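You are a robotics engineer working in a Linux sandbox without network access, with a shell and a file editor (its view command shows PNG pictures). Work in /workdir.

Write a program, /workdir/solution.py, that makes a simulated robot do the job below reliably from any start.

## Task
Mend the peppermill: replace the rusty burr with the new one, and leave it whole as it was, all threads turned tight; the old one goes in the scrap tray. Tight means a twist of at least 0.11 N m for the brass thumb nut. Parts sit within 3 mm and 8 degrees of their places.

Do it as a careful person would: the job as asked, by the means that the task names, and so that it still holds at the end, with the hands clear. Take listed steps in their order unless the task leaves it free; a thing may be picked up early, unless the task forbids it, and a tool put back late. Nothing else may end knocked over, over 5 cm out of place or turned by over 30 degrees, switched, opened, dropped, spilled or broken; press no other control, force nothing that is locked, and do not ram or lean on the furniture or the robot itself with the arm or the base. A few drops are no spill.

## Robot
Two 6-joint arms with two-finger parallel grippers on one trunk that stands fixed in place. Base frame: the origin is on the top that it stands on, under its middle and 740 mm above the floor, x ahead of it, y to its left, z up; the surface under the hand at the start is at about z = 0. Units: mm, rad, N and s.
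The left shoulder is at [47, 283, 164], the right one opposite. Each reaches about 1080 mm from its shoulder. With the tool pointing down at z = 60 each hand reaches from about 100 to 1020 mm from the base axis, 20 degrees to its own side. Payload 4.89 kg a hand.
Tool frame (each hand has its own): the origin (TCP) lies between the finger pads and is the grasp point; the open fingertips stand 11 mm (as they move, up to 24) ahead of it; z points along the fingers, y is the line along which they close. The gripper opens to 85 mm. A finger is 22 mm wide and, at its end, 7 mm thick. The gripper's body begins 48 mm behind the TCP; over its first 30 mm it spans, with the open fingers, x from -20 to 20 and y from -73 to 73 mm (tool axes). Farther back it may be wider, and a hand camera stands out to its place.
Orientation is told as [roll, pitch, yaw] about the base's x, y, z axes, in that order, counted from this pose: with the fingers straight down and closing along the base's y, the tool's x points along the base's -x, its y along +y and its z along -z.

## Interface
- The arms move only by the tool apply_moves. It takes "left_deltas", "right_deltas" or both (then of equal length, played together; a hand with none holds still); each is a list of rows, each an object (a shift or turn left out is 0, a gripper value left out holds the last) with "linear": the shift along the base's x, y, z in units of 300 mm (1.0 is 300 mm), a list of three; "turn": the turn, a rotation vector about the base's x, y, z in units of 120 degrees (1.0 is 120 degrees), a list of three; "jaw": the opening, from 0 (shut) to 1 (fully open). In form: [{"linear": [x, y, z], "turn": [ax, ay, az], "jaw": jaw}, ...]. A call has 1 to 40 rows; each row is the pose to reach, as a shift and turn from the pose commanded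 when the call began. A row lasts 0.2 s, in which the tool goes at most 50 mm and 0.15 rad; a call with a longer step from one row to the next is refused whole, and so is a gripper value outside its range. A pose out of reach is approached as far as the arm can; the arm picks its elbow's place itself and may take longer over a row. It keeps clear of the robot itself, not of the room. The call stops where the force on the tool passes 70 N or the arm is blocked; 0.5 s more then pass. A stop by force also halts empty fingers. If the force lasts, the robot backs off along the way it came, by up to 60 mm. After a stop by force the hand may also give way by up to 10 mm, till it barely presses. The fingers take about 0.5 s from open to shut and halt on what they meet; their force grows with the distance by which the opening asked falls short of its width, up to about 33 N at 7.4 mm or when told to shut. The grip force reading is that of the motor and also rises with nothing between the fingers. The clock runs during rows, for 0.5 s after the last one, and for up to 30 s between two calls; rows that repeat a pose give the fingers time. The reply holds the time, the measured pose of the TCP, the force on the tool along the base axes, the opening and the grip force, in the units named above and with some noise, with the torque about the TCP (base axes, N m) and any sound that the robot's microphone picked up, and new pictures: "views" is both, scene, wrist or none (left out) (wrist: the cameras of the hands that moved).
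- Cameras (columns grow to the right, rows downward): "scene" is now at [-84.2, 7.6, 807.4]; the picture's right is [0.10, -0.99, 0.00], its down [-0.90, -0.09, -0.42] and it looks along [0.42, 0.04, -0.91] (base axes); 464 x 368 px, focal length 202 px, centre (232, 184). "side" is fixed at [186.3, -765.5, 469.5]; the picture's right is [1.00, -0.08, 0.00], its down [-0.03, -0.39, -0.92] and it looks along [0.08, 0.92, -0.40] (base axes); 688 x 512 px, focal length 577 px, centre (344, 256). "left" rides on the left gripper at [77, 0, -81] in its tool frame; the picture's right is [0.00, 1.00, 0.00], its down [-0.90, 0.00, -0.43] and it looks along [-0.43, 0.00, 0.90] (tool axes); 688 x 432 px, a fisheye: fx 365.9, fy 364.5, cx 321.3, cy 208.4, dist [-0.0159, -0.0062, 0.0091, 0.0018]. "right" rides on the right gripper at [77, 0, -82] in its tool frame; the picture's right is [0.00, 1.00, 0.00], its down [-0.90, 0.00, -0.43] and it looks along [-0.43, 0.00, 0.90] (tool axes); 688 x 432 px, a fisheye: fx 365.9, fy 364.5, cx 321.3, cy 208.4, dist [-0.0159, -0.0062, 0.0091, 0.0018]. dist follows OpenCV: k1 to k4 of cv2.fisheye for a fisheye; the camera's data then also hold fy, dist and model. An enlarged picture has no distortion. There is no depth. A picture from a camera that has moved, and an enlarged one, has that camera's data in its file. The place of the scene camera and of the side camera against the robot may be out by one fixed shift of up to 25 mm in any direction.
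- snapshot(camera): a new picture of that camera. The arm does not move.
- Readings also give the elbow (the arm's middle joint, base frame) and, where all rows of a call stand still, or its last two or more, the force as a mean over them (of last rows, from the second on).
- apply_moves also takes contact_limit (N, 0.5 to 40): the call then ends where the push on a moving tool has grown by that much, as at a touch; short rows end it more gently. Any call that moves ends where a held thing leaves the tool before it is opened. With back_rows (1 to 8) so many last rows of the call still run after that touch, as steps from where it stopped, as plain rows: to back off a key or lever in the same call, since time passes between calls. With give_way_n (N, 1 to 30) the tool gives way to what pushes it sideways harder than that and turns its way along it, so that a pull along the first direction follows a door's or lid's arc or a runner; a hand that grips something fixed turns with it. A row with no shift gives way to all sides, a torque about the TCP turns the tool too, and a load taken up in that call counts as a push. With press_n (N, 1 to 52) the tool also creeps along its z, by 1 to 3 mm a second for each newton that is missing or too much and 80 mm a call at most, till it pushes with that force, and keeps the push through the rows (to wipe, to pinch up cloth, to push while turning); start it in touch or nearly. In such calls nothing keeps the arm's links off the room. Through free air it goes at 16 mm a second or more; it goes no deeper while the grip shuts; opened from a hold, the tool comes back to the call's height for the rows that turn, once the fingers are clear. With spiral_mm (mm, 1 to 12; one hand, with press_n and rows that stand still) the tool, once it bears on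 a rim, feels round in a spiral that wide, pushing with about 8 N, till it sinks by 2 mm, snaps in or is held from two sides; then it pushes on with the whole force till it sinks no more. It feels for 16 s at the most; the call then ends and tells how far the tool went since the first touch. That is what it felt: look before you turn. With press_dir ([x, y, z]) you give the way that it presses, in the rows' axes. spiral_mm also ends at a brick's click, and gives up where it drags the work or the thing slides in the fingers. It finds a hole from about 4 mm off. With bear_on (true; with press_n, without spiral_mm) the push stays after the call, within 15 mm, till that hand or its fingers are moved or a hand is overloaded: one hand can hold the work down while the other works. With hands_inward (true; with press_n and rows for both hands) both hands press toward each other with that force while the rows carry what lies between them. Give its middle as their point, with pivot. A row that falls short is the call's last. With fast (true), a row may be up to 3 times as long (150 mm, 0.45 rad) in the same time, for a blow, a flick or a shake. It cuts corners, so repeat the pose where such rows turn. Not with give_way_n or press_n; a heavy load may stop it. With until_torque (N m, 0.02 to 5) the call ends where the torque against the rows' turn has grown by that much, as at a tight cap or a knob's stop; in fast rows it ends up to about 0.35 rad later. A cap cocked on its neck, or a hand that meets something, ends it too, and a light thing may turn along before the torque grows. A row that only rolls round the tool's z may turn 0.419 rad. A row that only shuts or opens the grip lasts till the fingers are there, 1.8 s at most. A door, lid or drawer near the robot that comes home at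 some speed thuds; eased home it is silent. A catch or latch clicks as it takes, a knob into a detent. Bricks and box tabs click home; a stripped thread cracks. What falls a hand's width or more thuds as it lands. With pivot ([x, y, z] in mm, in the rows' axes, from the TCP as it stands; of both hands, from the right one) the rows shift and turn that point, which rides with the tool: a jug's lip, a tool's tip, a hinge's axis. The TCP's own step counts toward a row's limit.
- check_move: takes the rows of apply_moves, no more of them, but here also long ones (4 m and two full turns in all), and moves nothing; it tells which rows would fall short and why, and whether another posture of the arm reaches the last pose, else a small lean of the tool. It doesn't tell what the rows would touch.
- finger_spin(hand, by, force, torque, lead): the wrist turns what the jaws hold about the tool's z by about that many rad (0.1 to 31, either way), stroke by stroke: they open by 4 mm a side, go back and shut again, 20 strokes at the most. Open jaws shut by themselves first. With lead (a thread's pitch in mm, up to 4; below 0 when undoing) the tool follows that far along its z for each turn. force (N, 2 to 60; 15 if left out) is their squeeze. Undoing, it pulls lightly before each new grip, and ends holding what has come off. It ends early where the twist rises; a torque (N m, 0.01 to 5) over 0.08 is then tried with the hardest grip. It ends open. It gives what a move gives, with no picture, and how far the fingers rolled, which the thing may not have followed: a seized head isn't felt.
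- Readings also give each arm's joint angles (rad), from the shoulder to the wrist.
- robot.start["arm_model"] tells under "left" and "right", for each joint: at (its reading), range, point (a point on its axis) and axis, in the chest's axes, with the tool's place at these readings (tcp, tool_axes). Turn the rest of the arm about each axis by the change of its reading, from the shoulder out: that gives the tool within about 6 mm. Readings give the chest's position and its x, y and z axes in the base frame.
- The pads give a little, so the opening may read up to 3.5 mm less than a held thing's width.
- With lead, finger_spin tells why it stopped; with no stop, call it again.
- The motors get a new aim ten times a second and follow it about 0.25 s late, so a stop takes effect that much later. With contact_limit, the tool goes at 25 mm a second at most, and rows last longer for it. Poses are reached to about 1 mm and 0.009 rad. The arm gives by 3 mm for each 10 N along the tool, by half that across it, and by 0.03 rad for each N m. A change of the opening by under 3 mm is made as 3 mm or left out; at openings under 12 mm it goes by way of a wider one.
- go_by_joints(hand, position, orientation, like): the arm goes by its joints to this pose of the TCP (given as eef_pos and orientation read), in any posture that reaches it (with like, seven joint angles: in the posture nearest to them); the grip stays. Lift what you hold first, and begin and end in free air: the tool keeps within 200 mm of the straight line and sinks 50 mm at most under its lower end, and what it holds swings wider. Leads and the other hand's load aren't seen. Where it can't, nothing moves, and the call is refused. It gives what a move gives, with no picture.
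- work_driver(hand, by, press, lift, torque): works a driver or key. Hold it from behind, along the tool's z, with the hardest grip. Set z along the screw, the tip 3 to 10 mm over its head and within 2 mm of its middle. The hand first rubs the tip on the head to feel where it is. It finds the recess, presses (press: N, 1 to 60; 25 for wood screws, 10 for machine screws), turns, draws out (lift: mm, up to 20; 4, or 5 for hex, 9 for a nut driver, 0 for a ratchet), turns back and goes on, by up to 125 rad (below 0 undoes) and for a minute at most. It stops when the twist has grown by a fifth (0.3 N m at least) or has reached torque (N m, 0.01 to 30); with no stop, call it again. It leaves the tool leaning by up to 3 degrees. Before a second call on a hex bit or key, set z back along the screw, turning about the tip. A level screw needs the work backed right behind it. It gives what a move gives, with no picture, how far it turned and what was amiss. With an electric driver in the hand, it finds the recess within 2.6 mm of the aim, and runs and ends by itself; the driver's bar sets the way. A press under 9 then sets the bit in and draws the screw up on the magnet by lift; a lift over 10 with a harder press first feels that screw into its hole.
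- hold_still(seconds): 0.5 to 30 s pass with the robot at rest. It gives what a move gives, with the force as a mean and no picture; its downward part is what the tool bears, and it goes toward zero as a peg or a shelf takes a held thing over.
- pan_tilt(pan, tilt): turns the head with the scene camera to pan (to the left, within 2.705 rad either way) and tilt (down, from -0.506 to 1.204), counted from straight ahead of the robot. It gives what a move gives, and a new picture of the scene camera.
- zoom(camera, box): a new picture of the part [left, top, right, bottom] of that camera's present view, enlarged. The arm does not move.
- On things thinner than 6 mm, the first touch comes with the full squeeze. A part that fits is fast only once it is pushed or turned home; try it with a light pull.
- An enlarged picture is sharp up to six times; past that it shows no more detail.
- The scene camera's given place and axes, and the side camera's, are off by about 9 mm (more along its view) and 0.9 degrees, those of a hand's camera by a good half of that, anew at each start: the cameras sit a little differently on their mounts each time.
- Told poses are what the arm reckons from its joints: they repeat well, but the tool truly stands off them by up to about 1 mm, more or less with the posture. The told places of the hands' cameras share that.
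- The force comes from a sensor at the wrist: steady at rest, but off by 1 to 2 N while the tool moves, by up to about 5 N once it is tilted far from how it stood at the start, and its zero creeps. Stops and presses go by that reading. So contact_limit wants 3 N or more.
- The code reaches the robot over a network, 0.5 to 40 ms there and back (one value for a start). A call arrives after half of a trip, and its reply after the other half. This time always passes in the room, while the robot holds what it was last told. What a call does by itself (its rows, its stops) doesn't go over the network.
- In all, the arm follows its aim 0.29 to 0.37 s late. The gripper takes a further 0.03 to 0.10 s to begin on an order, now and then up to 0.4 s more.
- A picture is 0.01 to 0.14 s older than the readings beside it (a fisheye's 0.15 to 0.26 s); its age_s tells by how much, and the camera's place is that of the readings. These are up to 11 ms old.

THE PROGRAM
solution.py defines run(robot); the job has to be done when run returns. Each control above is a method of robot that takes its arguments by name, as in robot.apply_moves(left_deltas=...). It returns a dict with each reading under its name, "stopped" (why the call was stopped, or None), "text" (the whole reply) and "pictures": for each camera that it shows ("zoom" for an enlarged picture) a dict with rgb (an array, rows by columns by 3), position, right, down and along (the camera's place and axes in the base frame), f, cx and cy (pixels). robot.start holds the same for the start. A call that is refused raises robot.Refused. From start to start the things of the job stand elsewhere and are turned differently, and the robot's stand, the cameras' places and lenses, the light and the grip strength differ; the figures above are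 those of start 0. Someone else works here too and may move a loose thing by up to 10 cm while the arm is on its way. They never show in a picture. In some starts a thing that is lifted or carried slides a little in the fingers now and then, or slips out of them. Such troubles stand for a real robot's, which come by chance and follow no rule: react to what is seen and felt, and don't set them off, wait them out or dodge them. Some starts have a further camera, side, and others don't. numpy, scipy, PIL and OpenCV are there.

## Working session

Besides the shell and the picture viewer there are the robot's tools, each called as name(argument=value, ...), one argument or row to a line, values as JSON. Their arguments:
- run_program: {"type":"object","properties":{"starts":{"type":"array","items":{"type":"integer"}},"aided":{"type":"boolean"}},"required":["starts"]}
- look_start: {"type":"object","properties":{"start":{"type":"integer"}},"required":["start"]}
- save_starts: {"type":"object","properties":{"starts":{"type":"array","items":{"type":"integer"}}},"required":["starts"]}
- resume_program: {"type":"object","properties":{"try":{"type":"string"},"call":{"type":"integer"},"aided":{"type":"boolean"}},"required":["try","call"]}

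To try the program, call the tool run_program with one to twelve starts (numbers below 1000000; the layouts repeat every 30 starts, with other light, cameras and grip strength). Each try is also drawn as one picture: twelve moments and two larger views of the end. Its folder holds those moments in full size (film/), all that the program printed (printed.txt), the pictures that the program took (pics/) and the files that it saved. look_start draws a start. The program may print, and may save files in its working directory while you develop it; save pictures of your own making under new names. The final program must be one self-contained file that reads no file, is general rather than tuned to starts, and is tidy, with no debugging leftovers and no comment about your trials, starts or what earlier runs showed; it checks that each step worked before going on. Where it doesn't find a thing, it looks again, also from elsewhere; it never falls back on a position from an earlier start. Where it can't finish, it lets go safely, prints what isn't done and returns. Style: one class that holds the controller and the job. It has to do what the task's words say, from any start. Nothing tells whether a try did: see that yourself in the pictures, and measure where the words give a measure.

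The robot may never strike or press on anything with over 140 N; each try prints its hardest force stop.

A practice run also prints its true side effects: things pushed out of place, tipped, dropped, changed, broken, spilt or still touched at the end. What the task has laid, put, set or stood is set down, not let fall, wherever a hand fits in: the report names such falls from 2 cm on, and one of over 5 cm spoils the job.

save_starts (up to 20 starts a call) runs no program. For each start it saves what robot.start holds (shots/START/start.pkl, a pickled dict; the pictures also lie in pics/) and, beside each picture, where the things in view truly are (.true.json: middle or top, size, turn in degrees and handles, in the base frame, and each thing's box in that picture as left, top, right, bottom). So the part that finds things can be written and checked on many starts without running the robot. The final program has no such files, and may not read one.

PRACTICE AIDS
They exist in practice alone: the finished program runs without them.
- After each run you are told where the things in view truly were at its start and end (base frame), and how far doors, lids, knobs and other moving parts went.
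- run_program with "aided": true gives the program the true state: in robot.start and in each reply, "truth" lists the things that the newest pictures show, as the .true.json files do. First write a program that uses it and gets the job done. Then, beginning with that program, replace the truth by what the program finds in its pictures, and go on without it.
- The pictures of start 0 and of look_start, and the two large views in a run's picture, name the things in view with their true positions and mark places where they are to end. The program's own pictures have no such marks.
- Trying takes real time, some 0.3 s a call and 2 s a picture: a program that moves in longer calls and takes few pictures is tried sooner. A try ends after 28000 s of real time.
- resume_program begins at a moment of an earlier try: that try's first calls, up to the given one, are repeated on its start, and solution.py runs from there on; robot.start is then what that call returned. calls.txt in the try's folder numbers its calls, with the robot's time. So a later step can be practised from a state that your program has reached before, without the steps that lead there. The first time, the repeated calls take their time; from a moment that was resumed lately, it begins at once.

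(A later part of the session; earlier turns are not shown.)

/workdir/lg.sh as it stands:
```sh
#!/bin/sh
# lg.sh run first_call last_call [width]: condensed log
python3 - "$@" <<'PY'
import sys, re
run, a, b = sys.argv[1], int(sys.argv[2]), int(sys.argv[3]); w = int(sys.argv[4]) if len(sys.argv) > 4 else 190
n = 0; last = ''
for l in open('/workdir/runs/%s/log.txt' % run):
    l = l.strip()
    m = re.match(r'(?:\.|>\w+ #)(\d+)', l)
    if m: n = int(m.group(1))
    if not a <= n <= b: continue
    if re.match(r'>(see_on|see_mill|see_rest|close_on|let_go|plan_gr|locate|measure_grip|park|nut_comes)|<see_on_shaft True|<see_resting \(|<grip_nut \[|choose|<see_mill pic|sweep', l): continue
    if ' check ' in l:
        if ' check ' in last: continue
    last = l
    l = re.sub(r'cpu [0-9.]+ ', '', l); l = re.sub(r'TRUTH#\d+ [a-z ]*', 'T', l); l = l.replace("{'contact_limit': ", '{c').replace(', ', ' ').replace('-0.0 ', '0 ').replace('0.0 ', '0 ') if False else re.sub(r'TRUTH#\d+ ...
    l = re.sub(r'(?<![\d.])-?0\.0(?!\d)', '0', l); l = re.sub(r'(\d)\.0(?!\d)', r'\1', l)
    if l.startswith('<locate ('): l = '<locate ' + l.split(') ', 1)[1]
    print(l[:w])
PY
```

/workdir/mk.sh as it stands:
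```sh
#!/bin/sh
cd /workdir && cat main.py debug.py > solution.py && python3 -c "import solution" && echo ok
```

```bash
cd /workdir && ./lg.sh 031_start2 490 700 200 | grep -v '^match\|is_part' | grep -v "grip_nut\|until_torque" | head -90
```

```text
<locate T[160 -130] yaw -30 tilt 0 z [0 19] | est (159.6 -129.1 0.2 | 113.8 0 0) err [-0.4 0.9]
.495 t736  [160.2 -129.5 27.2] [0.002 -0.002 1.991] F [-0.3 0 1.7] Mz 0 gap 24.7
>fit #496 thumb nut
.498 t739  [269.6 -34.5 220.3] [0.007 0 1.991] F [-0.9 0.3 0.8] Mz 0 gap 0 !! heard: thud stopped in row 9 (right hand): the held thing left the tool; the commanded pose is now the measured one
<fit RAISED InterruptedError('the thumb nut slipped out of the fingers')
PRINT the thumb nut slipped out of the fingers; trying again
>search #498 thumb nut
.499 t741  [269.9 -34.3 220.1] [0.007 0 1.991] F [-1.3 0.2 0.7] Mz -0.01 gap 84.7
<see_on_shaft False cpu 0.2
>scan #502 thumb nut [269.21 -34.06] 0.550
.512 t756 {c6} [274.2 -56.3 185.2] [0.002 -0.003 0.733] F [0 0.7 1.5] Mz 0 gap 84.7
<scan True cpu 5.9
<search None T[232 -72] yaw -13 tilt 0 z [0 19] | est (274.4 -46.8 77.4 | -37.8 89.7 0) err [42.4 25.2]
>pick #514 thumb nut
<plan_grasp RAISED InterruptedError('the hand cannot get at the thumb nut')
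<pick RAISED InterruptedError('the hand cannot get at the thumb nut')
PRINT the hand cannot get at the thumb nut; trying again
>search #514 thumb nut
.515 t762  [274.2 -56.3 185.3] [0.002 -0.003 0.733] F [-0.2 0.4 1.2] Mz 0.01 gap 84.7
<see_on_shaft False cpu 0.1
>scan #518 thumb nut [274.45 -46.83] 0.550
.528 t779 {c6} [264.4 -76.8 185.4] [-0.003 0 0.714] F [-0.4 0.2 1.5] Mz 0 gap 84.7
<scan True cpu 5.7
<search None T[232 -72] yaw -13 tilt 0 z [0 19] | est (275.7 -53.2 77.5 | -37.9 90 -0.8) err [43.7 18.8]
>pick #530 thumb nut
<plan_grasp RAISED InterruptedError('the hand cannot get at the thumb nut')
<pick RAISED InterruptedError('the hand cannot get at the thumb nut')
PRINT the hand cannot get at the thumb nut; trying again
>search #530 thumb nut
.531 t784  [264.4 -76.9 185.5] [-0.003 0 0.714] F [-0.5 0.1 1.6] Mz 0 gap 84.7
<see_on_shaft False cpu 0.1
>scan #534 thumb nut [275.68 -53.2] 0.550
.542 t801 {c6} [230.5 -70.4 120.1] [-0.003 0 0.782] F [-0.7 0 1] Mz 0.02 gap 84.7
<scan True cpu 4.2
<search None T[232 -72] yaw -13 tilt 0 z [0 19] | est (231.2 -71.4 0 | -37.2 0 0) err [-0.8 0.6]
>pick #544 thumb nut
<plan_grasp (-4.4 -7.6 29.4 | -120 28.6 0) cpu 0.5
.546 t806  [230.5 -70.4 120.3] [-0.003 0 0.782] F [-0.8 -0.1 1] Mz 0.02 gap 41.5
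.549 t819 {c6} [223.1 -74.4 57.3] [0.002 0.501 -2.738] F [-1.6 -0.5 0.8] Mz -0.04 gap 41.5
<locate T[232 -72] yaw -13 tilt 0 z [0 19] | est (230.7 -71.4 0.1 | -37.2 0 0) err [-1.3 0.6]
.553 t823 {c6} [222.6 -74.4 30] [0.002 0.499 -2.738] F [-1.2 -0.3 0.8] Mz -0.04 gap 41.5
<locate T[232 -72] yaw -13 tilt 0 z [0 19] | est (230.7 -71.3 0.1 | -37.2 0 0) err [-1.3 0.7]
.556 t825  [222.5 -74.4 29.9] [0.002 0.501 -2.738] F [-2 0.5 1] Mz -0.09 gap 24.7
>fit #557 thumb nut
<measure_grip True grip (6.3 -0.1 -30.3 | 116.6 13.9 -25.4) T[341 -67] yaw 135 tilt 0 z [190 209] | est (340.6 -66.4 190 | 113.8 -0.1 0) err [-0.4 0.6]
.566 t841 {c6} [310.2 -63.4 177] [0.003 0.503 -0.103] F [-0.6 0.2 -0.1] Mz 0.01 gap 24.5
<measure_grip True grip (6.1 -0.2 -29.8 | 116.8 13.6 -24.9) T[302 -63] yaw 135 tilt 0 z [147 166] | est (301.2 -62.6 148.1 | 113.8 -0.4 0.6) err [-0.8 0.4]
.570 t844 {c3.5} [310.2 -63.1 162.9] [0.005 0.496 -0.11] F [0 0.4 1.1] Mz 0.05 gap 24.5
<measure_grip True grip (6 -0.3 -30 | 116.9 13.4 -24.4) T[302 -62] yaw 133 tilt 0 z [133 152] | est (301.3 -62.3 133.7 | 113.4 -0.5 0.6) err [-0.7 -0.3]
.573 t846  [310.2 -63.1 162.8] [0.005 0.496 -0.11] F [0 0.1 0.3] Mz 0.04 gap 42
<locate T[302 -62] yaw 133 tilt 0 z [133 152] | est (301.8 -62.7 134.1 | 113.6 0.4 0) err [-0.2 -0.7]
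>tighten #576
>bring #576 thumb nut fit is_fitted
>measure_nut #576
.577 t850  [309.9 -63.3 200.6] [0.005 0.496 -0.11] F [-0.2 0.5 0.1] Mz 0.03 gap 42
<locate T[302 -62] yaw 133 tilt 0 z [133 152] | est (301.7 -62.2 133.7 | 113.6 0.4 -0.1) err [-0.3 -0.2]
<measure_nut 133.640 T[302 -62] yaw 133 tilt 0 z [133 152] | est (301.7 -62.2 133.7 | 113.6 0.4 -0.1) err [-0.3 -0.2]
>run_down #580 133.640
.581 t857  [301.9 -62.6 200.3] [-0.005 -0.003 1.984] F [-0.8 0.4 1.7] Mz 0 gap 36.7
.583 t862 {c6} [302 -62.3 160.2] [-0.004 -0.004 -2.756] F [-0.6 0.4 2.4] Mz 0 gap 36.7
.585 t864  [301.8 -62.1 160.4] [-0.004 -0.004 -2.756] F [-1.4 1.6 2.2] Mz 0.01 gap 24.7
.588 t871  [301.8 -61.8 159.5] [-0.003 0 -2.168] F [-0.4 0.6 0.7] Mz 0.01 gap 36.7
.594 t880  [301.8 -62 159.9] [0 -0.002 -2.758] F [-0.9 1.1 1.2] Mz 0.01 gap 24.7
.597 t885  [301.8 -61.8 157.8] [-0.004 -0.004 -2.169] F [-0.6 -0.3 1.4] Mz 0.01 gap 36
.601 t892  [301.5 -62 157.9] [0 -0.005 -2.754] F [0.4 -1.8 1.1] Mz -0.02 gap 24.7
.604 t898  [301.2 -62.1 157.2] [-0.002 -0.003 -2.173] F [-0.6 -0.2 0.7] Mz 0.01 gap 36
.608 t904  [301.8 -61.9 157.5] [-0.003 -0.003 -2.752] F [-1 0.6 1.2] Mz 0 gap 24.7
.611 t911  [301.8 -61.8 156.4] [-0.005 -0.002 -2.171] F [-1 -0.5 0.4] Mz 0 gap 36.5
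.615 t918  [301.8 -62.1 156.2] [-0.001 -0.004 -2.754] F [-0.2 -0.3 0.6] Mz 0 gap 24.7
.618 t924  [301.6 -62.3 155.3] [-0.005 -0.001 -2.166] F [-0.7 -0.3 1.5] Mz 0 gap 36
.622 t930  [301.6 -62.3 155.5] [0 -0.005 -2.754] F [-0.1 -1.4 1.5] Mz 0.01 gap 24.7
.625 t936  [301.3 -62.2 154.5] [-0.002 -0.002 -2.173] F [-1 0 0.6] Mz 0.01 gap 36.7
.629 t943  [301.5 -62 155.2] [-0.003 -0.005 -2.754] F [1 -1.2 1.6] Mz -0.01 gap 24.5
>torque_up #631 127
.632 t954  [301.2 -62.1 154.4] [0 -0.007 -0.084] F [-0.5 0.2 0.9] Mz -0.01 gap 36.7
.640 t962  [301.7 -61.8 153.2] [0.009 -0.003 1.187] F [-2.6 1.1 1.7] Mz 0.02 gap 24.7
<torque_up 0.220 cpu 0
>bring #646 thumb nut fit is_fitted
>measure_nut #646
.647 t970  [301.7 -61.6 152.9] [0.007 -0.004 0.885] F [-0.7 -0.3 1] Mz 0.01 gap 41.5
<locate T[302 -62] yaw 126 tilt 0 z [127 146] | est (301.4 -62.1 127.6 | 113.6 0.3 -0.1) err [-0.6 -0.1]
<measure_nut 127.567 T[302 -62] yaw 126 tilt 0 z [127 146] | est (301.4 -62.1 127.6 | 113.6 0.3 -0.1) err [-0.6 -0.1]
>crank_is_straight #650
<crank_is_straight True cpu 0.3
PRINT The mill is mended.
>withdraw #652
.653 t976  [301.6 -62.2 199.8] [0.004 -0.003 1.984] F [-0.1 -0.1 1.3] Mz 0.01 gap 58.8
END calls 654 clock 977.7 cpu 90.711883731
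```

```bash
cd /workdir && ./mk.sh && tail -3 solution.py
```

```text
ok
        import lzma
        open('rec.pkl', 'wb').write(lzma.compress(_pickle.dumps(rec._out)))
    return job
```

run_program(
  starts=[80,81,82,83,84,85,86,87,88,89,90,92],
  aided=true,
)

```text
start 80: the program ran to its end; ended at 648 s after 431 calls; force stops 0; side effects: none; picture: runs/043_start80/film.png
truly, at the start (base frame, mm): peppermill body middle [234.0, 101.0, 69.0], turned -149.0 degrees; new burr middle [207.0, -283.0, 19.0], turned -114.0 degrees; brass hopper middle [234.0, 101.0, 89.0], turned -149.0 degrees; mill crank middle [208.0, 86.0, 130.0], turned -149.0 degrees; brass thumb nut middle [234.0, 101.0, 137.0], turned -149.0 degrees; rusty burr middle [234.0, 101.0, 79.0], turned -149.0 degrees; mill scrap top [182.0, 276.0, 4.0], turned -69.0 degrees; peppermill leaflet middle [445.0, 45.0, 133.0], turned -95.0 degrees
truly, at the end (base frame, mm): peppermill body middle [235.0, 102.0, 69.0], turned -149.0 degrees; new burr middle [235.0, 102.0, 79.0], turned -149.0 degrees; brass hopper middle [235.0, 102.0, 89.0], turned -149.0 degrees; mill crank middle [210.0, 87.0, 130.0], turned -150.0 degrees; brass thumb nut middle [235.0, 102.0, 136.0], turned 110.0 degrees; rusty burr middle [195.0, 276.0, 18.0], turned -120.0 degrees; mill scrap top [182.0, 276.0, 4.0], turned -69.0 degrees; peppermill leaflet middle [445.0, 45.0, 133.0], turned -95.0 degrees; scrap tray middle [182.0, 276.0, 11.0], turned -69.0 degrees
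the thumb nut slipped out of the fingers; trying again
The mill is mended.

start 81: the program ran to its end; ended at 603 s after 376 calls; force stops 0; side effects: none; picture: runs/043_start81/film.png
truly, at the start (base frame, mm): peppermill body middle [236.0, 93.0, 69.0], turned -37.0 degrees; new burr middle [251.0, -244.0, 19.0], turned -91.0 degrees; brass hopper middle [236.0, 93.0, 89.0], turned -37.0 degrees; mill crank middle [260.0, 74.0, 130.0], turned -37.0 degrees; brass thumb nut middle [236.0, 93.0, 137.0], turned -37.0 degrees; rusty burr middle [236.0, 93.0, 79.0], turned -37.0 degrees; mill scrap top [266.0, 332.0, 4.0], turned -96.0 degrees; peppermill leaflet middle [551.0, 131.0, 133.0], turned -99.0 degrees
truly, at the end (base frame, mm): peppermill body middle [235.0, 92.0, 69.0], turned -37.0 degrees; new burr middle [235.0, 92.0, 79.0], turned -38.0 degrees; brass hopper middle [234.0, 92.0, 89.0], turned -37.0 degrees; mill crank middle [259.0, 74.0, 130.0], turned -38.0 degrees; brass thumb nut middle [235.0, 92.0, 136.0], turned -2.0 degrees; rusty burr middle [266.0, 332.0, 18.0], turned -77.0 degrees; mill scrap top [266.0, 332.0, 4.0], turned -96.0 degrees; peppermill leaflet middle [551.0, 131.0, 133.0], turned -99.0 degrees; scrap tray middle [266.0, 332.0, 11.0], turned -96.0 degrees
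The mill is mended.

start 82: the program ran to its end; ended at 286 s after 164 calls; force stops 0; side effects: none; picture: runs/043_start82/film.png
truly, at the start (base frame, mm): peppermill body middle [164.0, 48.0, 69.0], turned -35.0 degrees; new burr middle [223.0, -324.0, 19.0], turned -72.0 degrees; brass hopper middle [164.0, 48.0, 89.0], turned -35.0 degrees; mill crank middle [189.0, 30.0, 130.0], turned -35.0 degrees; brass thumb nut middle [164.0, 48.0, 137.0], turned -35.0 degrees; rusty burr middle [164.0, 48.0, 79.0], turned -35.0 degrees; mill scrap top [317.0, 292.0, 4.0], turned -63.0 degrees; peppermill leaflet middle [435.0, -79.0, 133.0], turned -90.0 degrees; scrap tray middle [317.0, 292.0, 11.0], turned -63.0 degrees
truly, at the end (base frame, mm): peppermill body middle [164.0, 48.0, 69.0], turned -35.0 degrees; new burr middle [223.0, -324.0, 19.0], turned -72.0 degrees; brass hopper middle [221.0, 180.0, 24.0], turned -35.0 degrees; mill crank middle [162.0, -143.0, 15.0], turned -35.0 degrees; brass thumb nut middle [251.0, -100.0, 10.0], turned 10.0 degrees; rusty burr middle [270.0, -30.0, 14.0], turned -35.0 degrees; mill scrap top [317.0, 292.0, 4.0], turned -63.0 degrees; peppermill leaflet middle [435.0, -79.0, 133.0], turned -90.0 degrees; blue spares tray middle [223.0, -324.0, 6.0], turned -72.0 degrees
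Stopped: the hand cannot get to a place for the rusty burr. Not done: scrap the rusty burr, fit the new burr, fit the hopper, fit the crank, fit the thumb nut, tighten the thumb nut.

start 83: the program ran to its end; ended at 605 s after 375 calls; force stops 0; side effects: none; picture: runs/043_start83/film.png
truly, at the start (base frame, mm): peppermill body middle [301.0, -26.0, 69.0], turned -82.0 degrees; new burr middle [284.0, -292.0, 19.0], turned -72.0 degrees; brass hopper middle [301.0, -26.0, 89.0], turned -82.0 degrees; mill crank middle [305.0, -57.0, 130.0], turned -82.0 degrees; brass thumb nut middle [301.0, -26.0, 137.0], turned -82.0 degrees; rusty burr middle [301.0, -26.0, 79.0], turned -82.0 degrees; mill scrap top [332.0, 259.0, 4.0], turned -65.0 degrees; peppermill leaflet middle [489.0, -90.0, 133.0], turned -88.0 degrees; scrap tray middle [332.0, 259.0, 11.0], turned -65.0 degrees
truly, at the end (base frame, mm): peppermill body middle [301.0, -27.0, 69.0], turned -81.0 degrees; new burr middle [301.0, -27.0, 79.0], turned -82.0 degrees; brass hopper middle [301.0, -28.0, 89.0], turned -82.0 degrees; mill crank middle [306.0, -57.0, 130.0], turned -82.0 degrees; brass thumb nut middle [301.0, -27.0, 136.0], turned -75.0 degrees; rusty burr middle [333.0, 260.0, 18.0], turned -77.0 degrees; mill scrap top [332.0, 259.0, 4.0], turned -65.0 degrees; peppermill leaflet middle [489.0, -90.0, 133.0], turned -88.0 degrees; blue spares tray middle [284.0, -292.0, 6.0], turned -72.0 degrees; scrap tray middle [332.0, 259.0, 11.0], turned -65.0 degrees
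The mill is mended.

start 84: the program ran to its end; ended at 723 s after 471 calls; force stops 0; side effects: mill burr is still touched; picture: runs/043_start84/film.png
truly, at the start (base frame, mm): peppermill body middle [217.0, -21.0, 69.0], turned -85.0 degrees; new burr middle [233.0, -274.0, 19.0], turned -84.0 degrees; brass hopper middle [217.0, -21.0, 89.0], turned -85.0 degrees; mill crank middle [219.0, -52.0, 130.0], turned -85.0 degrees; brass thumb nut middle [217.0, -21.0, 137.0], turned -85.0 degrees; rusty burr middle [217.0, -21.0, 79.0], turned -85.0 degrees; mill scrap top [193.0, 261.0, 4.0], turned -107.0 degrees; peppermill leaflet middle [464.0, 2.0, 133.0], turned -94.0 degrees
truly, at the end (base frame, mm): peppermill body middle [211.0, -17.0, 69.0], turned -86.0 degrees; new burr middle [279.0, -30.0, 175.0], turned 122.0 degrees; brass hopper middle [220.0, 119.0, 24.0], turned -85.0 degrees; mill crank middle [301.0, 138.0, 15.0], turned -85.0 degrees; brass thumb nut middle [141.0, 130.0, 10.0], turned -79.0 degrees; rusty burr middle [206.0, 261.0, 18.0], turned -38.0 degrees; mill scrap top [193.0, 261.0, 4.0], turned -107.0 degrees; peppermill leaflet middle [464.0, 2.0, 133.0], turned -94.0 degrees; blue spares tray middle [233.0, -274.0, 6.0], turned -84.0 degrees; scrap tray middle [193.0, 261.0, 11.0], turned -107.0 degrees
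the new burr did not go down on the shaft; trying again
the mill had moved; trying again
the mill had moved; trying again
the mill had moved; trying again
the mill had moved; trying again
the mill had moved; trying again
the mill had moved; trying again
the mill had moved; trying again
the mill had moved; trying again
the mill had moved; trying again
the mill had moved; trying again
the mill had moved; trying again
the mill had moved; trying again
the mill had moved; trying again
the mill had moved; trying again
the mill had moved; trying again
Stopped: the new burr could not be brought to its place. Not done: fit the new burr, fit the hopper, fit the crank, fit the thumb nut, tighten the thumb nut.
The hand is not clear: the hand was stopped on its way down.

start 85: the program ran to its end; ended at 1168 s after 537 calls; force stops 0; side effects: none; picture: runs/043_start85/film.png
truly, at the start (base frame, mm): peppermill body middle [324.0, -7.0, 69.0], turned -151.0 degrees; new burr middle [190.0, -291.0, 19.0], turned -79.0 degrees; brass hopper middle [324.0, -7.0, 89.0], turned -151.0 degrees; mill crank middle [297.0, -21.0, 130.0], turned -151.0 degrees; brass thumb nut middle [324.0, -7.0, 137.0], turned -151.0 degrees; rusty burr middle [324.0, -7.0, 79.0], turned -151.0 degrees; mill scrap top [334.0, 287.0, 4.0], turned -77.0 degrees; peppermill leaflet middle [533.0, 44.0, 133.0], turned -89.0 degrees; scrap tray middle [334.0, 287.0, 11.0], turned -77.0 degrees
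truly, at the end (base frame, mm): peppermill body middle [324.0, -7.0, 69.0], turned -151.0 degrees; new burr middle [324.0, -6.0, 79.0], turned -151.0 degrees; brass hopper middle [406.0, -279.0, 29.0], turned 63.0 degrees; mill crank middle [188.0, -92.0, 15.0], turned -151.0 degrees; brass thumb nut middle [249.0, 130.0, 10.0], turned 159.0 degrees; rusty burr middle [334.0, 287.0, 18.0], turned -77.0 degrees; mill scrap top [334.0, 287.0, 4.0], turned -77.0 degrees; scrap tray middle [334.0, 287.0, 11.0], turned -77.0 degrees
the hopper is not where it was; trying again
the hopper slipped out of the fingers; trying again
Stopped: the hopper was not found. Not done: fit the hopper, fit the crank, fit the thumb nut, tighten the thumb nut.
The hand is not clear: the arm did not get where it was sent.

start 86: the program ran to its end; ended at 605 s after 410 calls; force stops 0; side effects: none; picture: runs/043_start86/film.png
truly, at the start (base frame, mm): peppermill body middle [221.0, -10.0, 69.0], turned -69.0 degrees; new burr middle [272.0, -221.0, 19.0], turned -102.0 degrees; brass hopper middle [221.0, -10.0, 89.0], turned -69.0 degrees; mill crank middle [232.0, -39.0, 130.0], turned -69.0 degrees; brass thumb nut middle [221.0, -10.0, 137.0], turned -69.0 degrees; rusty burr middle [221.0, -10.0, 79.0], turned -69.0 degrees; mill scrap top [195.0, 268.0, 4.0], turned -114.0 degrees; peppermill leaflet middle [487.0, -15.0, 133.0], turned -88.0 degrees; scrap tray middle [195.0, 268.0, 11.0], turned -114.0 degrees
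truly, at the end (base frame, mm): peppermill body middle [221.0, -10.0, 69.0], turned -69.0 degrees; new burr middle [221.0, -10.0, 79.0], turned -69.0 degrees; brass hopper middle [221.0, -11.0, 89.0], turned -68.0 degrees; mill crank middle [232.0, -38.0, 130.0], turned -69.0 degrees; brass thumb nut middle [221.0, -10.0, 136.0], turned -51.0 degrees; rusty burr middle [207.0, 270.0, 18.0], turned -45.0 degrees; mill scrap top [195.0, 268.0, 4.0], turned -114.0 degrees; peppermill leaflet middle [487.0, -15.0, 133.0], turned -88.0 degrees; blue spares tray middle [272.0, -221.0, 6.0], turned -102.0 degrees; scrap tray middle [195.0, 268.0, 11.0], turned -114.0 degrees
The mill is mended.

start 87: the program ran to its end; ended at 620 s after 398 calls; force stops 0; side effects: none; picture: runs/043_start87/film.png
truly, at the start (base frame, mm): peppermill body middle [283.0, 65.0, 69.0], turned -73.0 degrees; new burr middle [221.0, -292.0, 19.0], turned -100.0 degrees; brass hopper middle [283.0, 65.0, 89.0], turned -73.0 degrees; mill crank middle [291.0, 36.0, 130.0], turned -73.0 degrees; brass thumb nut middle [283.0, 65.0, 137.0], turned -73.0 degrees; rusty burr middle [283.0, 65.0, 79.0], turned -73.0 degrees; mill scrap top [234.0, 275.0, 4.0], turned -60.0 degrees; peppermill leaflet middle [471.0, 55.0, 133.0], turned -92.0 degrees
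truly, at the end (base frame, mm): peppermill body middle [283.0, 66.0, 69.0], turned -73.0 degrees; new burr middle [283.0, 66.0, 79.0], turned -73.0 degrees; brass hopper middle [283.0, 66.0, 89.0], turned -73.0 degrees; mill crank middle [293.0, 37.0, 130.0], turned -73.0 degrees; brass thumb nut middle [283.0, 66.0, 136.0], turned -63.0 degrees; rusty burr middle [234.0, 276.0, 18.0], turned -77.0 degrees; mill scrap top [234.0, 275.0, 4.0], turned -60.0 degrees; peppermill leaflet middle [471.0, 55.0, 133.0], turned -92.0 degrees; scrap tray middle [234.0, 275.0, 11.0], turned -60.0 degrees
The mill is mended.

start 88: the program ran to its end; ended at 581 s after 392 calls; force stops 0; side effects: none; picture: runs/043_start88/film.png
truly, at the start (base frame, mm): peppermill body middle [317.0, -179.0, 69.0], turned -93.0 degrees; new burr middle [253.0, -389.0, 19.0], turned -114.0 degrees; brass hopper middle [317.0, -179.0, 89.0], turned -93.0 degrees; mill crank middle [315.0, -210.0, 130.0], turned -93.0 degrees; brass thumb nut middle [317.0, -179.0, 137.0], turned -93.0 degrees; rusty burr middle [317.0, -179.0, 79.0], turned -93.0 degrees; mill scrap top [195.0, 239.0, 4.0], turned -84.0 degrees; peppermill leaflet middle [504.0, -8.0, 133.0], turned -84.0 degrees; blue spares tray middle [253.0, -389.0, 6.0], turned -114.0 degrees
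truly, at the end (base frame, mm): peppermill body middle [317.0, -178.0, 69.0], turned -93.0 degrees; new burr middle [317.0, -178.0, 79.0], turned -93.0 degrees; brass hopper middle [317.0, -178.0, 89.0], turned -93.0 degrees; mill crank middle [316.0, -208.0, 130.0], turned -94.0 degrees; brass thumb nut middle [317.0, -178.0, 136.0], turned -74.0 degrees; rusty burr middle [196.0, 238.0, 18.0], turned -46.0 degrees; mill scrap top [195.0, 239.0, 4.0], turned -84.0 degrees; peppermill leaflet middle [504.0, -8.0, 133.0], turned -84.0 degrees; blue spares tray middle [253.0, -389.0, 6.0], turned -114.0 degrees
The mill is mended.

start 89: the program ran to its end; ended at 579 s after 380 calls; force stops 0; side effects: none; picture: runs/043_start89/film.png
truly, at the start (base frame, mm): peppermill body middle [295.0, -28.0, 69.0], turned -82.0 degrees; new burr middle [234.0, -287.0, 19.0], turned -102.0 degrees; brass hopper middle [295.0, -28.0, 89.0], turned -82.0 degrees; mill crank middle [299.0, -58.0, 130.0], turned -82.0 degrees; brass thumb nut middle [295.0, -28.0, 137.0], turned -82.0 degrees; rusty burr middle [295.0, -28.0, 79.0], turned -82.0 degrees; mill scrap top [226.0, 321.0, 4.0], turned -101.0 degrees; peppermill leaflet middle [514.0, -96.0, 133.0], turned -87.0 degrees
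truly, at the end (base frame, mm): peppermill body middle [295.0, -28.0, 69.0], turned -82.0 degrees; new burr middle [296.0, -29.0, 79.0], turned -82.0 degrees; brass hopper middle [295.0, -29.0, 89.0], turned -82.0 degrees; mill crank middle [300.0, -58.0, 130.0], turned -82.0 degrees; brass thumb nut middle [295.0, -28.0, 136.0], turned -75.0 degrees; rusty burr middle [226.0, 321.0, 18.0], turned -77.0 degrees; mill scrap top [226.0, 321.0, 4.0], turned -101.0 degrees; peppermill leaflet middle [514.0, -96.0, 133.0], turned -87.0 degrees; blue spares tray middle [234.0, -287.0, 6.0], turned -102.0 degrees
The mill is mended.

start 90: the program ran to its end; ended at 611 s after 385 calls; force stops 0; side effects: none; picture: runs/043_start90/film.png
truly, at the start (base frame, mm): peppermill body middle [276.0, 10.0, 69.0], turned -76.0 degrees; new burr middle [212.0, -262.0, 19.0], turned -77.0 degrees; brass hopper middle [276.0, 10.0, 89.0], turned -76.0 degrees; mill crank middle [283.0, -19.0, 130.0], turned -76.0 degrees; brass thumb nut middle [276.0, 10.0, 137.0], turned -76.0 degrees; rusty burr middle [276.0, 10.0, 79.0], turned -76.0 degrees; mill scrap top [253.0, 302.0, 4.0], turned -76.0 degrees; peppermill leaflet middle [461.0, 65.0, 133.0], turned -88.0 degrees; scrap tray middle [253.0, 302.0, 11.0], turned -76.0 degrees
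truly, at the end (base frame, mm): peppermill body middle [276.0, 10.0, 69.0], turned -76.0 degrees; new burr middle [275.0, 11.0, 79.0], turned -76.0 degrees; brass hopper middle [275.0, 11.0, 89.0], turned -76.0 degrees; mill crank middle [283.0, -19.0, 130.0], turned -76.0 degrees; brass thumb nut middle [276.0, 10.0, 136.0], turned -69.0 degrees; rusty burr middle [253.0, 302.0, 18.0], turned -77.0 degrees; mill scrap top [253.0, 302.0, 4.0], turned -76.0 degrees; peppermill leaflet middle [461.0, 65.0, 133.0], turned -88.0 degrees; blue spares tray middle [212.0, -262.0, 6.0], turned -77.0 degrees; scrap tray middle [253.0, 302.0, 11.0], turned -76.0 degrees
The mill is mended.

start 92: the program ran to its end; ended at 695 s after 440 calls; force stops 0; side effects: none; picture: runs/043_start92/film.png
truly, at the start (base frame, mm): peppermill body middle [302.0, -63.0, 69.0], turned -67.0 degrees; new burr middle [186.0, -277.0, 19.0], turned -96.0 degrees; brass hopper middle [302.0, -63.0, 89.0], turned -67.0 degrees; mill crank middle [314.0, -91.0, 130.0], turned -67.0 degrees; brass thumb nut middle [302.0, -63.0, 137.0], turned -67.0 degrees; rusty burr middle [302.0, -63.0, 79.0], turned -67.0 degrees; mill scrap top [284.0, 282.0, 4.0], turned -98.0 degrees; peppermill leaflet middle [480.0, 50.0, 133.0], turned -90.0 degrees; scrap tray middle [284.0, 282.0, 11.0], turned -98.0 degrees
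truly, at the end (base frame, mm): peppermill body middle [303.0, -63.0, 69.0], turned -66.0 degrees; new burr middle [302.0, -62.0, 79.0], turned -67.0 degrees; brass hopper middle [302.0, -62.0, 89.0], turned -66.0 degrees; mill crank middle [315.0, -90.0, 130.0], turned -66.0 degrees; brass thumb nut middle [303.0, -63.0, 136.0], turned -53.0 degrees; rusty burr middle [285.0, 281.0, 18.0], turned -77.0 degrees; mill scrap top [284.0, 282.0, 4.0], turned -98.0 degrees; peppermill leaflet middle [480.0, 50.0, 133.0], turned -90.0 degrees; blue spares tray middle [186.0, -277.0, 6.0], turned -96.0 degrees
the thumb nut slipped out of the fingers; trying again
the thumb nut slipped out of the fingers; trying again
The mill is mended.
```

```bash
cd /workdir && ./lg.sh 043_start82 140 160 260 | grep -v '^is_part'; grep -n "find_leaflet\|find_tray" runs/043_start82/log.txt | grep '<' | cut -c1-220
```

```text
.141 t250 {c6} [162.9 48.5 97] [0 0.003 2.27] F [-0.3 0 -0.1] Mz 0 gap 48.4
.147 t258  [162.8 48.5 96.9] [0 0.003 2.27] F [-0.4 0.4 -0.1] Mz 0.01 gap 30.7
>scrap #148 rusty burr
>find_tray #151 scrap tray [pic#151]
<find_tray True T[317 292] yaw -63 tilt 0 z [0 22] | est (316.2 292.6 0 | 116.6 0 0) err [-0.8 0.6]
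>set_down #151 [(316.2 292.6 4 | 103.1 0 0) (316.2 292.6 4 | 134.6 0 0) (316.2 292.6 4 | 60.2 0 0) (316.2 292.6 4 | 171.9 0 0) ..]
<set_down RAISED RuntimeError('the hand cannot get to a place for the rusty burr')
<scrap RAISED RuntimeError('the hand cannot get to a place for the rusty burr')
<bring RAISED RuntimeError('the hand cannot get to a place for the rusty burr')
PRINT Stopped: the hand cannot get to a place for the rusty burr. Not done: scrap the rusty burr fit the new burr fit the hopper fit the crank fit the thumb nut tighten the thumb nut.
>withdraw #151
>set_down #151 [(270 -30 0 | 145 0 0) (270 -30 0 | 99.1 0 0) (270 -30 0 | -169.2 0 0) (430 200 0 | 145 0 0) ..]
.154 t273 {c6} [268.9 -28.9 79.9] [0.009 0.019 2.275] F [-0.2 0.1 -1] Mz 0.02 gap 30.7
match pic#156 rusty burr [(269.8 -30.5 49 | 145.2 1 0.3) 0.872]
<measure_grip True grip (-1.2 0.1 -30.9 | 14.9 0.1 -0.5) T[270 -30] yaw -35 tilt 1 z [48 75] | est (269.8 -30.5 49 | 145.2 1 0.3) err [-0.2 -0.5]
.157 t277 {c6} [269.3 -28.8 38.6] [0.007 0.007 2.274] F [-0.1 0.1 -0.7] Mz 0.01 gap 30.7
.158 t279 {c3} [269.1 -28.9 31.9] [0.007 0.007 2.274] F [-0.7 -0.2 0.7] Mz 0.01 gap 30.7
.159 t280  [269.1 -28.9 31.9] [0.007 0.007 2.274] F [-0.5 -0.1 0] Mz 0.02 gap 48.4
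match pic#162 rusty burr [(269.2 -29.7 0 | 145.2 0 0) 0.903]
<locate T[270 -30] yaw -35 tilt 0 z [0 27] | est (269.2 -29.7 0 | 145.2 0 0) err [-0.8 0.3]
4:    <find_leaflet None cpu 2.5 TRUTH#8 leaflet [435.0, -79.0] yaw -90.0 tilt 0 z [0.0, 265.0] | est (338.0 -86.0 0.0 | 0.0 0.0 0.0) err [-97.0, -7.0]
6:    <find_tray True cpu 0.1 TRUTH#5 spares tray [223.0, -324.0] yaw -72.0 tilt 0 z [0.0, 12.0] | est (221.2 -330.6 0.0 | 108.4 0.0 0.0) err [-1.8, -6.6]
8:    <find_tray True cpu 0.1 TRUTH#11 scrap tray [317.0, 292.0] yaw -63.0 tilt 0 z [0.0, 22.0] | est (313.8 283.4 0.0 | 116.6 0.0 0.0) err [-3.2, -8.6]
45:  <find_tray True cpu 0.1 TRUTH#30 spares tray [223.0, -324.0] yaw -72.0 tilt 0 z [0.0, 12.0] | est (222.2 -324.6 0.0 | 108.4 0.0 0.0) err [-0.8, -0.6]
208:    <find_tray True cpu 0.0 TRUTH#151 scrap tray [317.0, 292.0] yaw -63.0 tilt 0 z [0.0, 22.0] | est (316.2 292.6 0.0 | 116.6 0.0 0.0) err [-0.8, 0.6]
```

```bash
cd /workdir && n=$(grep -n "bring #.* new burr" runs/043_start84/log.txt | head -1 | sed 's/.*#\([0-9]*\).*/\1/'); ./lg.sh 043_start84 $n $((n+62)) 260 | grep -v '^is_part'
```

```text
>bring #171 new burr fit is_fitted
>pick #171 new burr
.172 check 7 right hand would fall short: row 7 (row 7: the arm would meet the robot's body; short by 22 mm and 0 rad; no clear posture reaches the last pose from here; it does with the tool turned by [-0.035 -0.262 0] rad about the base axes)
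<plan_grasp (3.5 -0.9 30.5 | -15 11.5 0) cpu 0.8
.185 t272  [205.9 259.6 88.9] [0.002 -0.049 2.105] F [-0.6 -1.1 0.4] Mz 0.02 gap 48.4
.187 t282 {c6} [230.7 -271.9 69.9] [0.004 0.196 1.412] F [0.5 -0.6 0.7] Mz 0.03 gap 48.4
match pic#189 new burr [(232.5 -274 5 | 96.1 0 0) 0.884]
<locate T[233 -274] yaw -84 tilt 0 z [5 32] | est (232.5 -274 5 | 96.1 0 0) err [-0.5 0]
.191 t287 {c6} [233.1 -271.2 35.9] [0.004 0.196 1.412] F [0.1 -0.3 0.4] Mz 0.03 gap 48.4
match pic#198 new burr [(232.7 -274 5.1 | 96.1 0 0) 0.873]
<locate T[233 -274] yaw -84 tilt 0 z [5 32] | est (232.7 -274 5.1 | 96.1 0 0) err [-0.3 0]
.199 t294  [232.9 -270.8 35.5] [0.002 0.196 1.412] F [-0.6 -0.1 0.4] Mz 0.02 gap 30.8
>fit #200 new burr
match pic#204 mill body [(216.3 -21.1 0 | 94.6 0 0) 0.725]
match pic#206 new burr [(223.3 21.9 190 | 94.4 0.3 -0.2) 0.885]
<measure_grip True grip (2.2 0.2 -29.7 | 15.5 -10.3 -3) T[224 22] yaw -86 tilt 0 z [189 216] | est (223.3 21.9 190 | 94.4 0.3 -0.2) err [-0.7 -0.1]
.208 t306 {c6} [217.5 -18.6 176.8] [0 0.185 1.38] F [-0.5 -0.7 -0.4] Mz 0.01 gap 30.8
match pic#210 new burr [(216.5 -22.3 147.4 | 94.3 0.4 0) 0.947]
<measure_grip True grip (1.7 0.3 -29.5 | 15.4 -9.7 -2.8) T[217 -22] yaw -86 tilt 1 z [146 173] | est (216.5 -22.3 147.4 | 94.3 0.4 0) err [-0.5 -0.3]
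.217 t318 {c3.5} [217.7 -18.4 104.9] [0.002 0.175 1.38] F [-0.3 -0.5 0.3] Mz 0.04 gap 30.8
.218 t320 {c3.5} [217.8 -18.2 95.9] [0.002 0.176 1.38] F [-0.1 0.4 1.2] Mz 0.03 gap 30.8
.219 t330 {'press_n': 6 'spiral_mm': 3 'press_dir': [0 0 -1]} [214.7 -16.3 95.4] [0 0.16 1.379] F [-0.7 0.5 1.1] Mz 0.04 gap 30.8 !! stopped in row 5 (right hand): it sank and bears again or is held from two sides; the commanded pose is now the measured one
match pic#221 new burr [(214 -18.9 66.5 | 94.2 -0.2 -0.2) 0.861]
<measure_grip True grip (2.1 0.2 -28.9 | 15.4 -9.1 -2.6) T[214 -19] yaw -86 tilt 0 z [65 92] | est (214 -18.9 66.5 | 94.2 -0.2 -0.2) err [0 0.1]
.222 t345 {'press_n': 6 'spiral_mm': 3 'press_dir': [0 0 -1]} [211.1 -14 95.1] [-0.002 0.158 1.379] F [2.5 4 0.3] Mz 0.05 gap 30.8 !! stopped in row 5 (right hand): it sank and bears again or is held from two sides; the commanded pose is now the measured one
match pic#224 new burr [(210.2 -17.4 65.3 | 94.2 1.2 0.1) 0.763]
<measure_grip True grip (1.3 0.3 -30 | 15.4 -7.7 -2.2) T[211 -17] yaw -86 tilt 0 z [65 92] | est (210.2 -17.4 65.3 | 94.2 1.2 0.1) err [-0.8 -0.4]
match pic#226 new burr [(210.4 -16.7 65.3 | 94.2 -0.2 -0.3) 0.761]
<measure_grip True grip (2 0.2 -29.9 | 15.4 -9.1 -2.6) T[211 -17] yaw -86 tilt 0 z [65 92] | est (210.4 -16.7 65.3 | 94.2 -0.2 -0.3) err [-0.6 0.3]
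<fit RAISED InterruptedError('the new burr did not go down on the shaft')
PRINT the new burr did not go down on the shaft; trying again
>fit #227 new burr
match pic#231 mill body [(211 -17 0 | 93.4 0 0) 0.454]
match pic#231 mill body [(209.9 -16.8 0 | 105 0 0) 0.386]
```

```bash
cd /workdir && ./lg.sh 043_start84 227 275 230 | grep -v '^is_part'; ./lg.sh 043_start84 455 475 260; grep "mill body \[" runs/043_start84/log.txt | head -14 | cut -c1-120; cat pic.py draw.py
```

```text
>fit #227 new burr
match pic#231 mill body [(211 -17 0 | 93.4 0 0) 0.454]
match pic#231 mill body [(209.9 -16.8 0 | 105 0 0) 0.386]
>find_mill #240 [pic#234 pic#237 pic#240]
<find_mill True T[211 -17] yaw -86 tilt 0 z [0 137] | est (215.6 114.9 0 | 30 0 0) err [4.6 131.9]
<see_mill RAISED InterruptedError('the mill had moved')
<fit RAISED InterruptedError('the mill had moved')
PRINT the mill had moved; trying again
>fit #243 new burr
match pic#247 mill body [(218.1 118.7 0 | 28.9 0 0) 0.123]
match pic#247 mill body [(218 118.7 0 | 46.6 0 0) 0.129]
>find_mill #256 [pic#250 pic#253 pic#256]
<find_mill True T[211 -17] yaw -86 tilt 0 z [0 137] | est (216.1 114.1 0 | 30 0 0) err [5.1 131.1]
<see_mill RAISED InterruptedError('the mill had moved')
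<fit RAISED InterruptedError('the mill had moved')
PRINT the mill had moved; trying again
>fit #259 new burr
match pic#263 mill body [(218 118.4 0 | 29.3 0 0) 0.116]
match pic#263 mill body [(217.6 119.2 0 | 52.8 0 0) 0.113]
>find_mill #272 [pic#266 pic#269 pic#272]
<find_mill True T[211 -17] yaw -86 tilt 0 z [0 137] | est (216.1 114.1 0 | 30 0 0) err [5.1 131.1]
<see_mill RAISED InterruptedError('the mill had moved')
<fit RAISED InterruptedError('the mill had moved')
PRINT the mill had moved; trying again
>fit #275 new burr
>find_mill #464 [pic#458 pic#461 pic#464]
<find_mill True T[211 -17] yaw -86 tilt 0 z [0 137] | est (216.7 115 0 | -57.7 0 0) err [5.7 132]
<see_mill RAISED InterruptedError('the mill had moved')
<fit RAISED InterruptedError('the mill had moved')
PRINT the mill had moved; trying again
<bring RAISED RuntimeError('the new burr could not be brought to its place')
PRINT Stopped: the new burr could not be brought to its place. Not done: fit the new burr fit the hopper fit the crank fit the thumb nut tighten the thumb nut.
>withdraw #467
>set_down #467 [(280 -30 0 | -57.7 0 0) (280 -30 0 | -103.5 0 0) (280 -30 0 | -11.9 0 0) (260 -60 0 | -57.7 0 0) ..]
.470 t721 {c6} [279.8 -34.2 83.5] [0.004 0.169 -1.274] F [-0.3 -0.4 2.6] Mz 0.01 gap 30.8
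<set_down RAISED InterruptedError('the hand was stopped on its way down')
<park RAISED InterruptedError('the hand was stopped on its way down')
<withdraw RAISED InterruptedError('the hand was stopped on its way down')
PRINT The hand is not clear: the hand was stopped on its way down.
END calls 471 clock 723.2 cpu 88.950451413
    <find_mill True cpu 3.8 TRUTH#14 mill body [217.0, -21.0] yaw -85.0 tilt 0 z [0.0, 137.0] | est (215.2 -28.0 0.0 | 9
  <calibrate True cpu 4.4 mount (3.9 3.6 9.6 | -0.2 -0.1 0.4) TRUTH#30 mill body [217.0, -21.0] yaw -85.0 tilt 0 z [0.0,
            match pic#35 mill body [(216.4 -21.2 0.0 | 94.6 -0.0 0.0), 0.733]
          <see_mill pic#35 cpu 0.3 TRUTH#35 mill body [217.0, -21.0] yaw -85.0 tilt 0 z [0.0, 137.0] | est (216.4 -21.2 
        match pic#101 mill body [(216.6 -20.9 0.0 | 94.7 -0.0 0.0), 0.731]
      <see_mill pic#101 cpu 0.3 TRUTH#101 mill body [217.0, -21.0] yaw -85.0 tilt 0 z [0.0, 137.0] | est (216.6 -20.9 0.
        match pic#121 mill body [(216.5 -20.8 0.0 | 94.7 -0.0 0.0), 0.738]
      <see_mill pic#121 cpu 0.3 TRUTH#121 mill body [217.0, -21.0] yaw -85.0 tilt 0 z [0.0, 137.0] | est (216.5 -20.8 0.
        match pic#141 mill body [(216.2 -21.0 0.1 | 94.6 -0.0 -0.0), 0.768]
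      <see_mill pic#141 cpu 0.4 TRUTH#141 mill body [217.0, -21.0] yaw -85.0 tilt 0 z [0.0, 137.0] | est (216.2 -21.0 0.
      match pic#204 mill body [(216.3 -21.1 0.0 | 94.6 -0.0 -0.0), 0.725]
    <see_mill pic#204 cpu 0.3 TRUTH#204 mill body [217.0, -21.0] yaw -85.0 tilt 0 z [0.0, 137.0] | est (216.3 -21.1 0.0 
      match pic#231 mill body [(211.0 -17.0 0.0 | 93.4 -0.0 -0.0), 0.454]
      match pic#231 mill body [(209.9 -16.8 -0.0 | 105.0 -0.0 -0.0), 0.386]
import sys, replay
recs=replay.records(sys.argv[1])
print(' '.join(list(recs[int(i)][2]['pictures'].values())[0]['file'] for i in sys.argv[2:]))
import sys, cv2, numpy as np, replay
def overlay(job, S, pic, rgb, poses=None, scale=1):
    im = np.ascontiguousarray(rgb[:, :, ::-1]); im = cv2.resize(im, None, fx=scale, fy=scale, interpolation=cv2.INTER_CUBIC)
    if poses is None:
        poses = {n: p for n, p in job.resting().items() if n in S.OUTLINE}
        if job.held: poses[job.held] = pic['hand'] @ job.grip
    for n, p in poses.items():
        for u, v in job.project(pic, S.place(p, job.visible(pic, n, poses)[:, :3])):
            cv2.circle(im, (int((u + .5) * scale * 16 - 8), int((v + .5) * scale * 16 - 8)), 20, (0, 255, 0), -1, cv2.LINE_AA, 4)
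    return im
if __name__ == '__main__':
    run = sys.argv[1]; ims = []
    for c in map(int, sys.argv[2:]):
        job, S = replay.job_at(run, c)
        p = replay.loaded(list(job.robot._r.recs[c][2]['pictures'].values())[0]); pic = job.note(p)
        print(c, p['file'], p['rgb'].shape, p.get('age_s'))
        im = overlay(job, S, pic, p['rgb']); ims.append(cv2.resize(im, (int(im.shape[1] * 600 / im.shape[0]), 600)))
    cv2.imwrite('v/a.png', np.hstack(ims))
```

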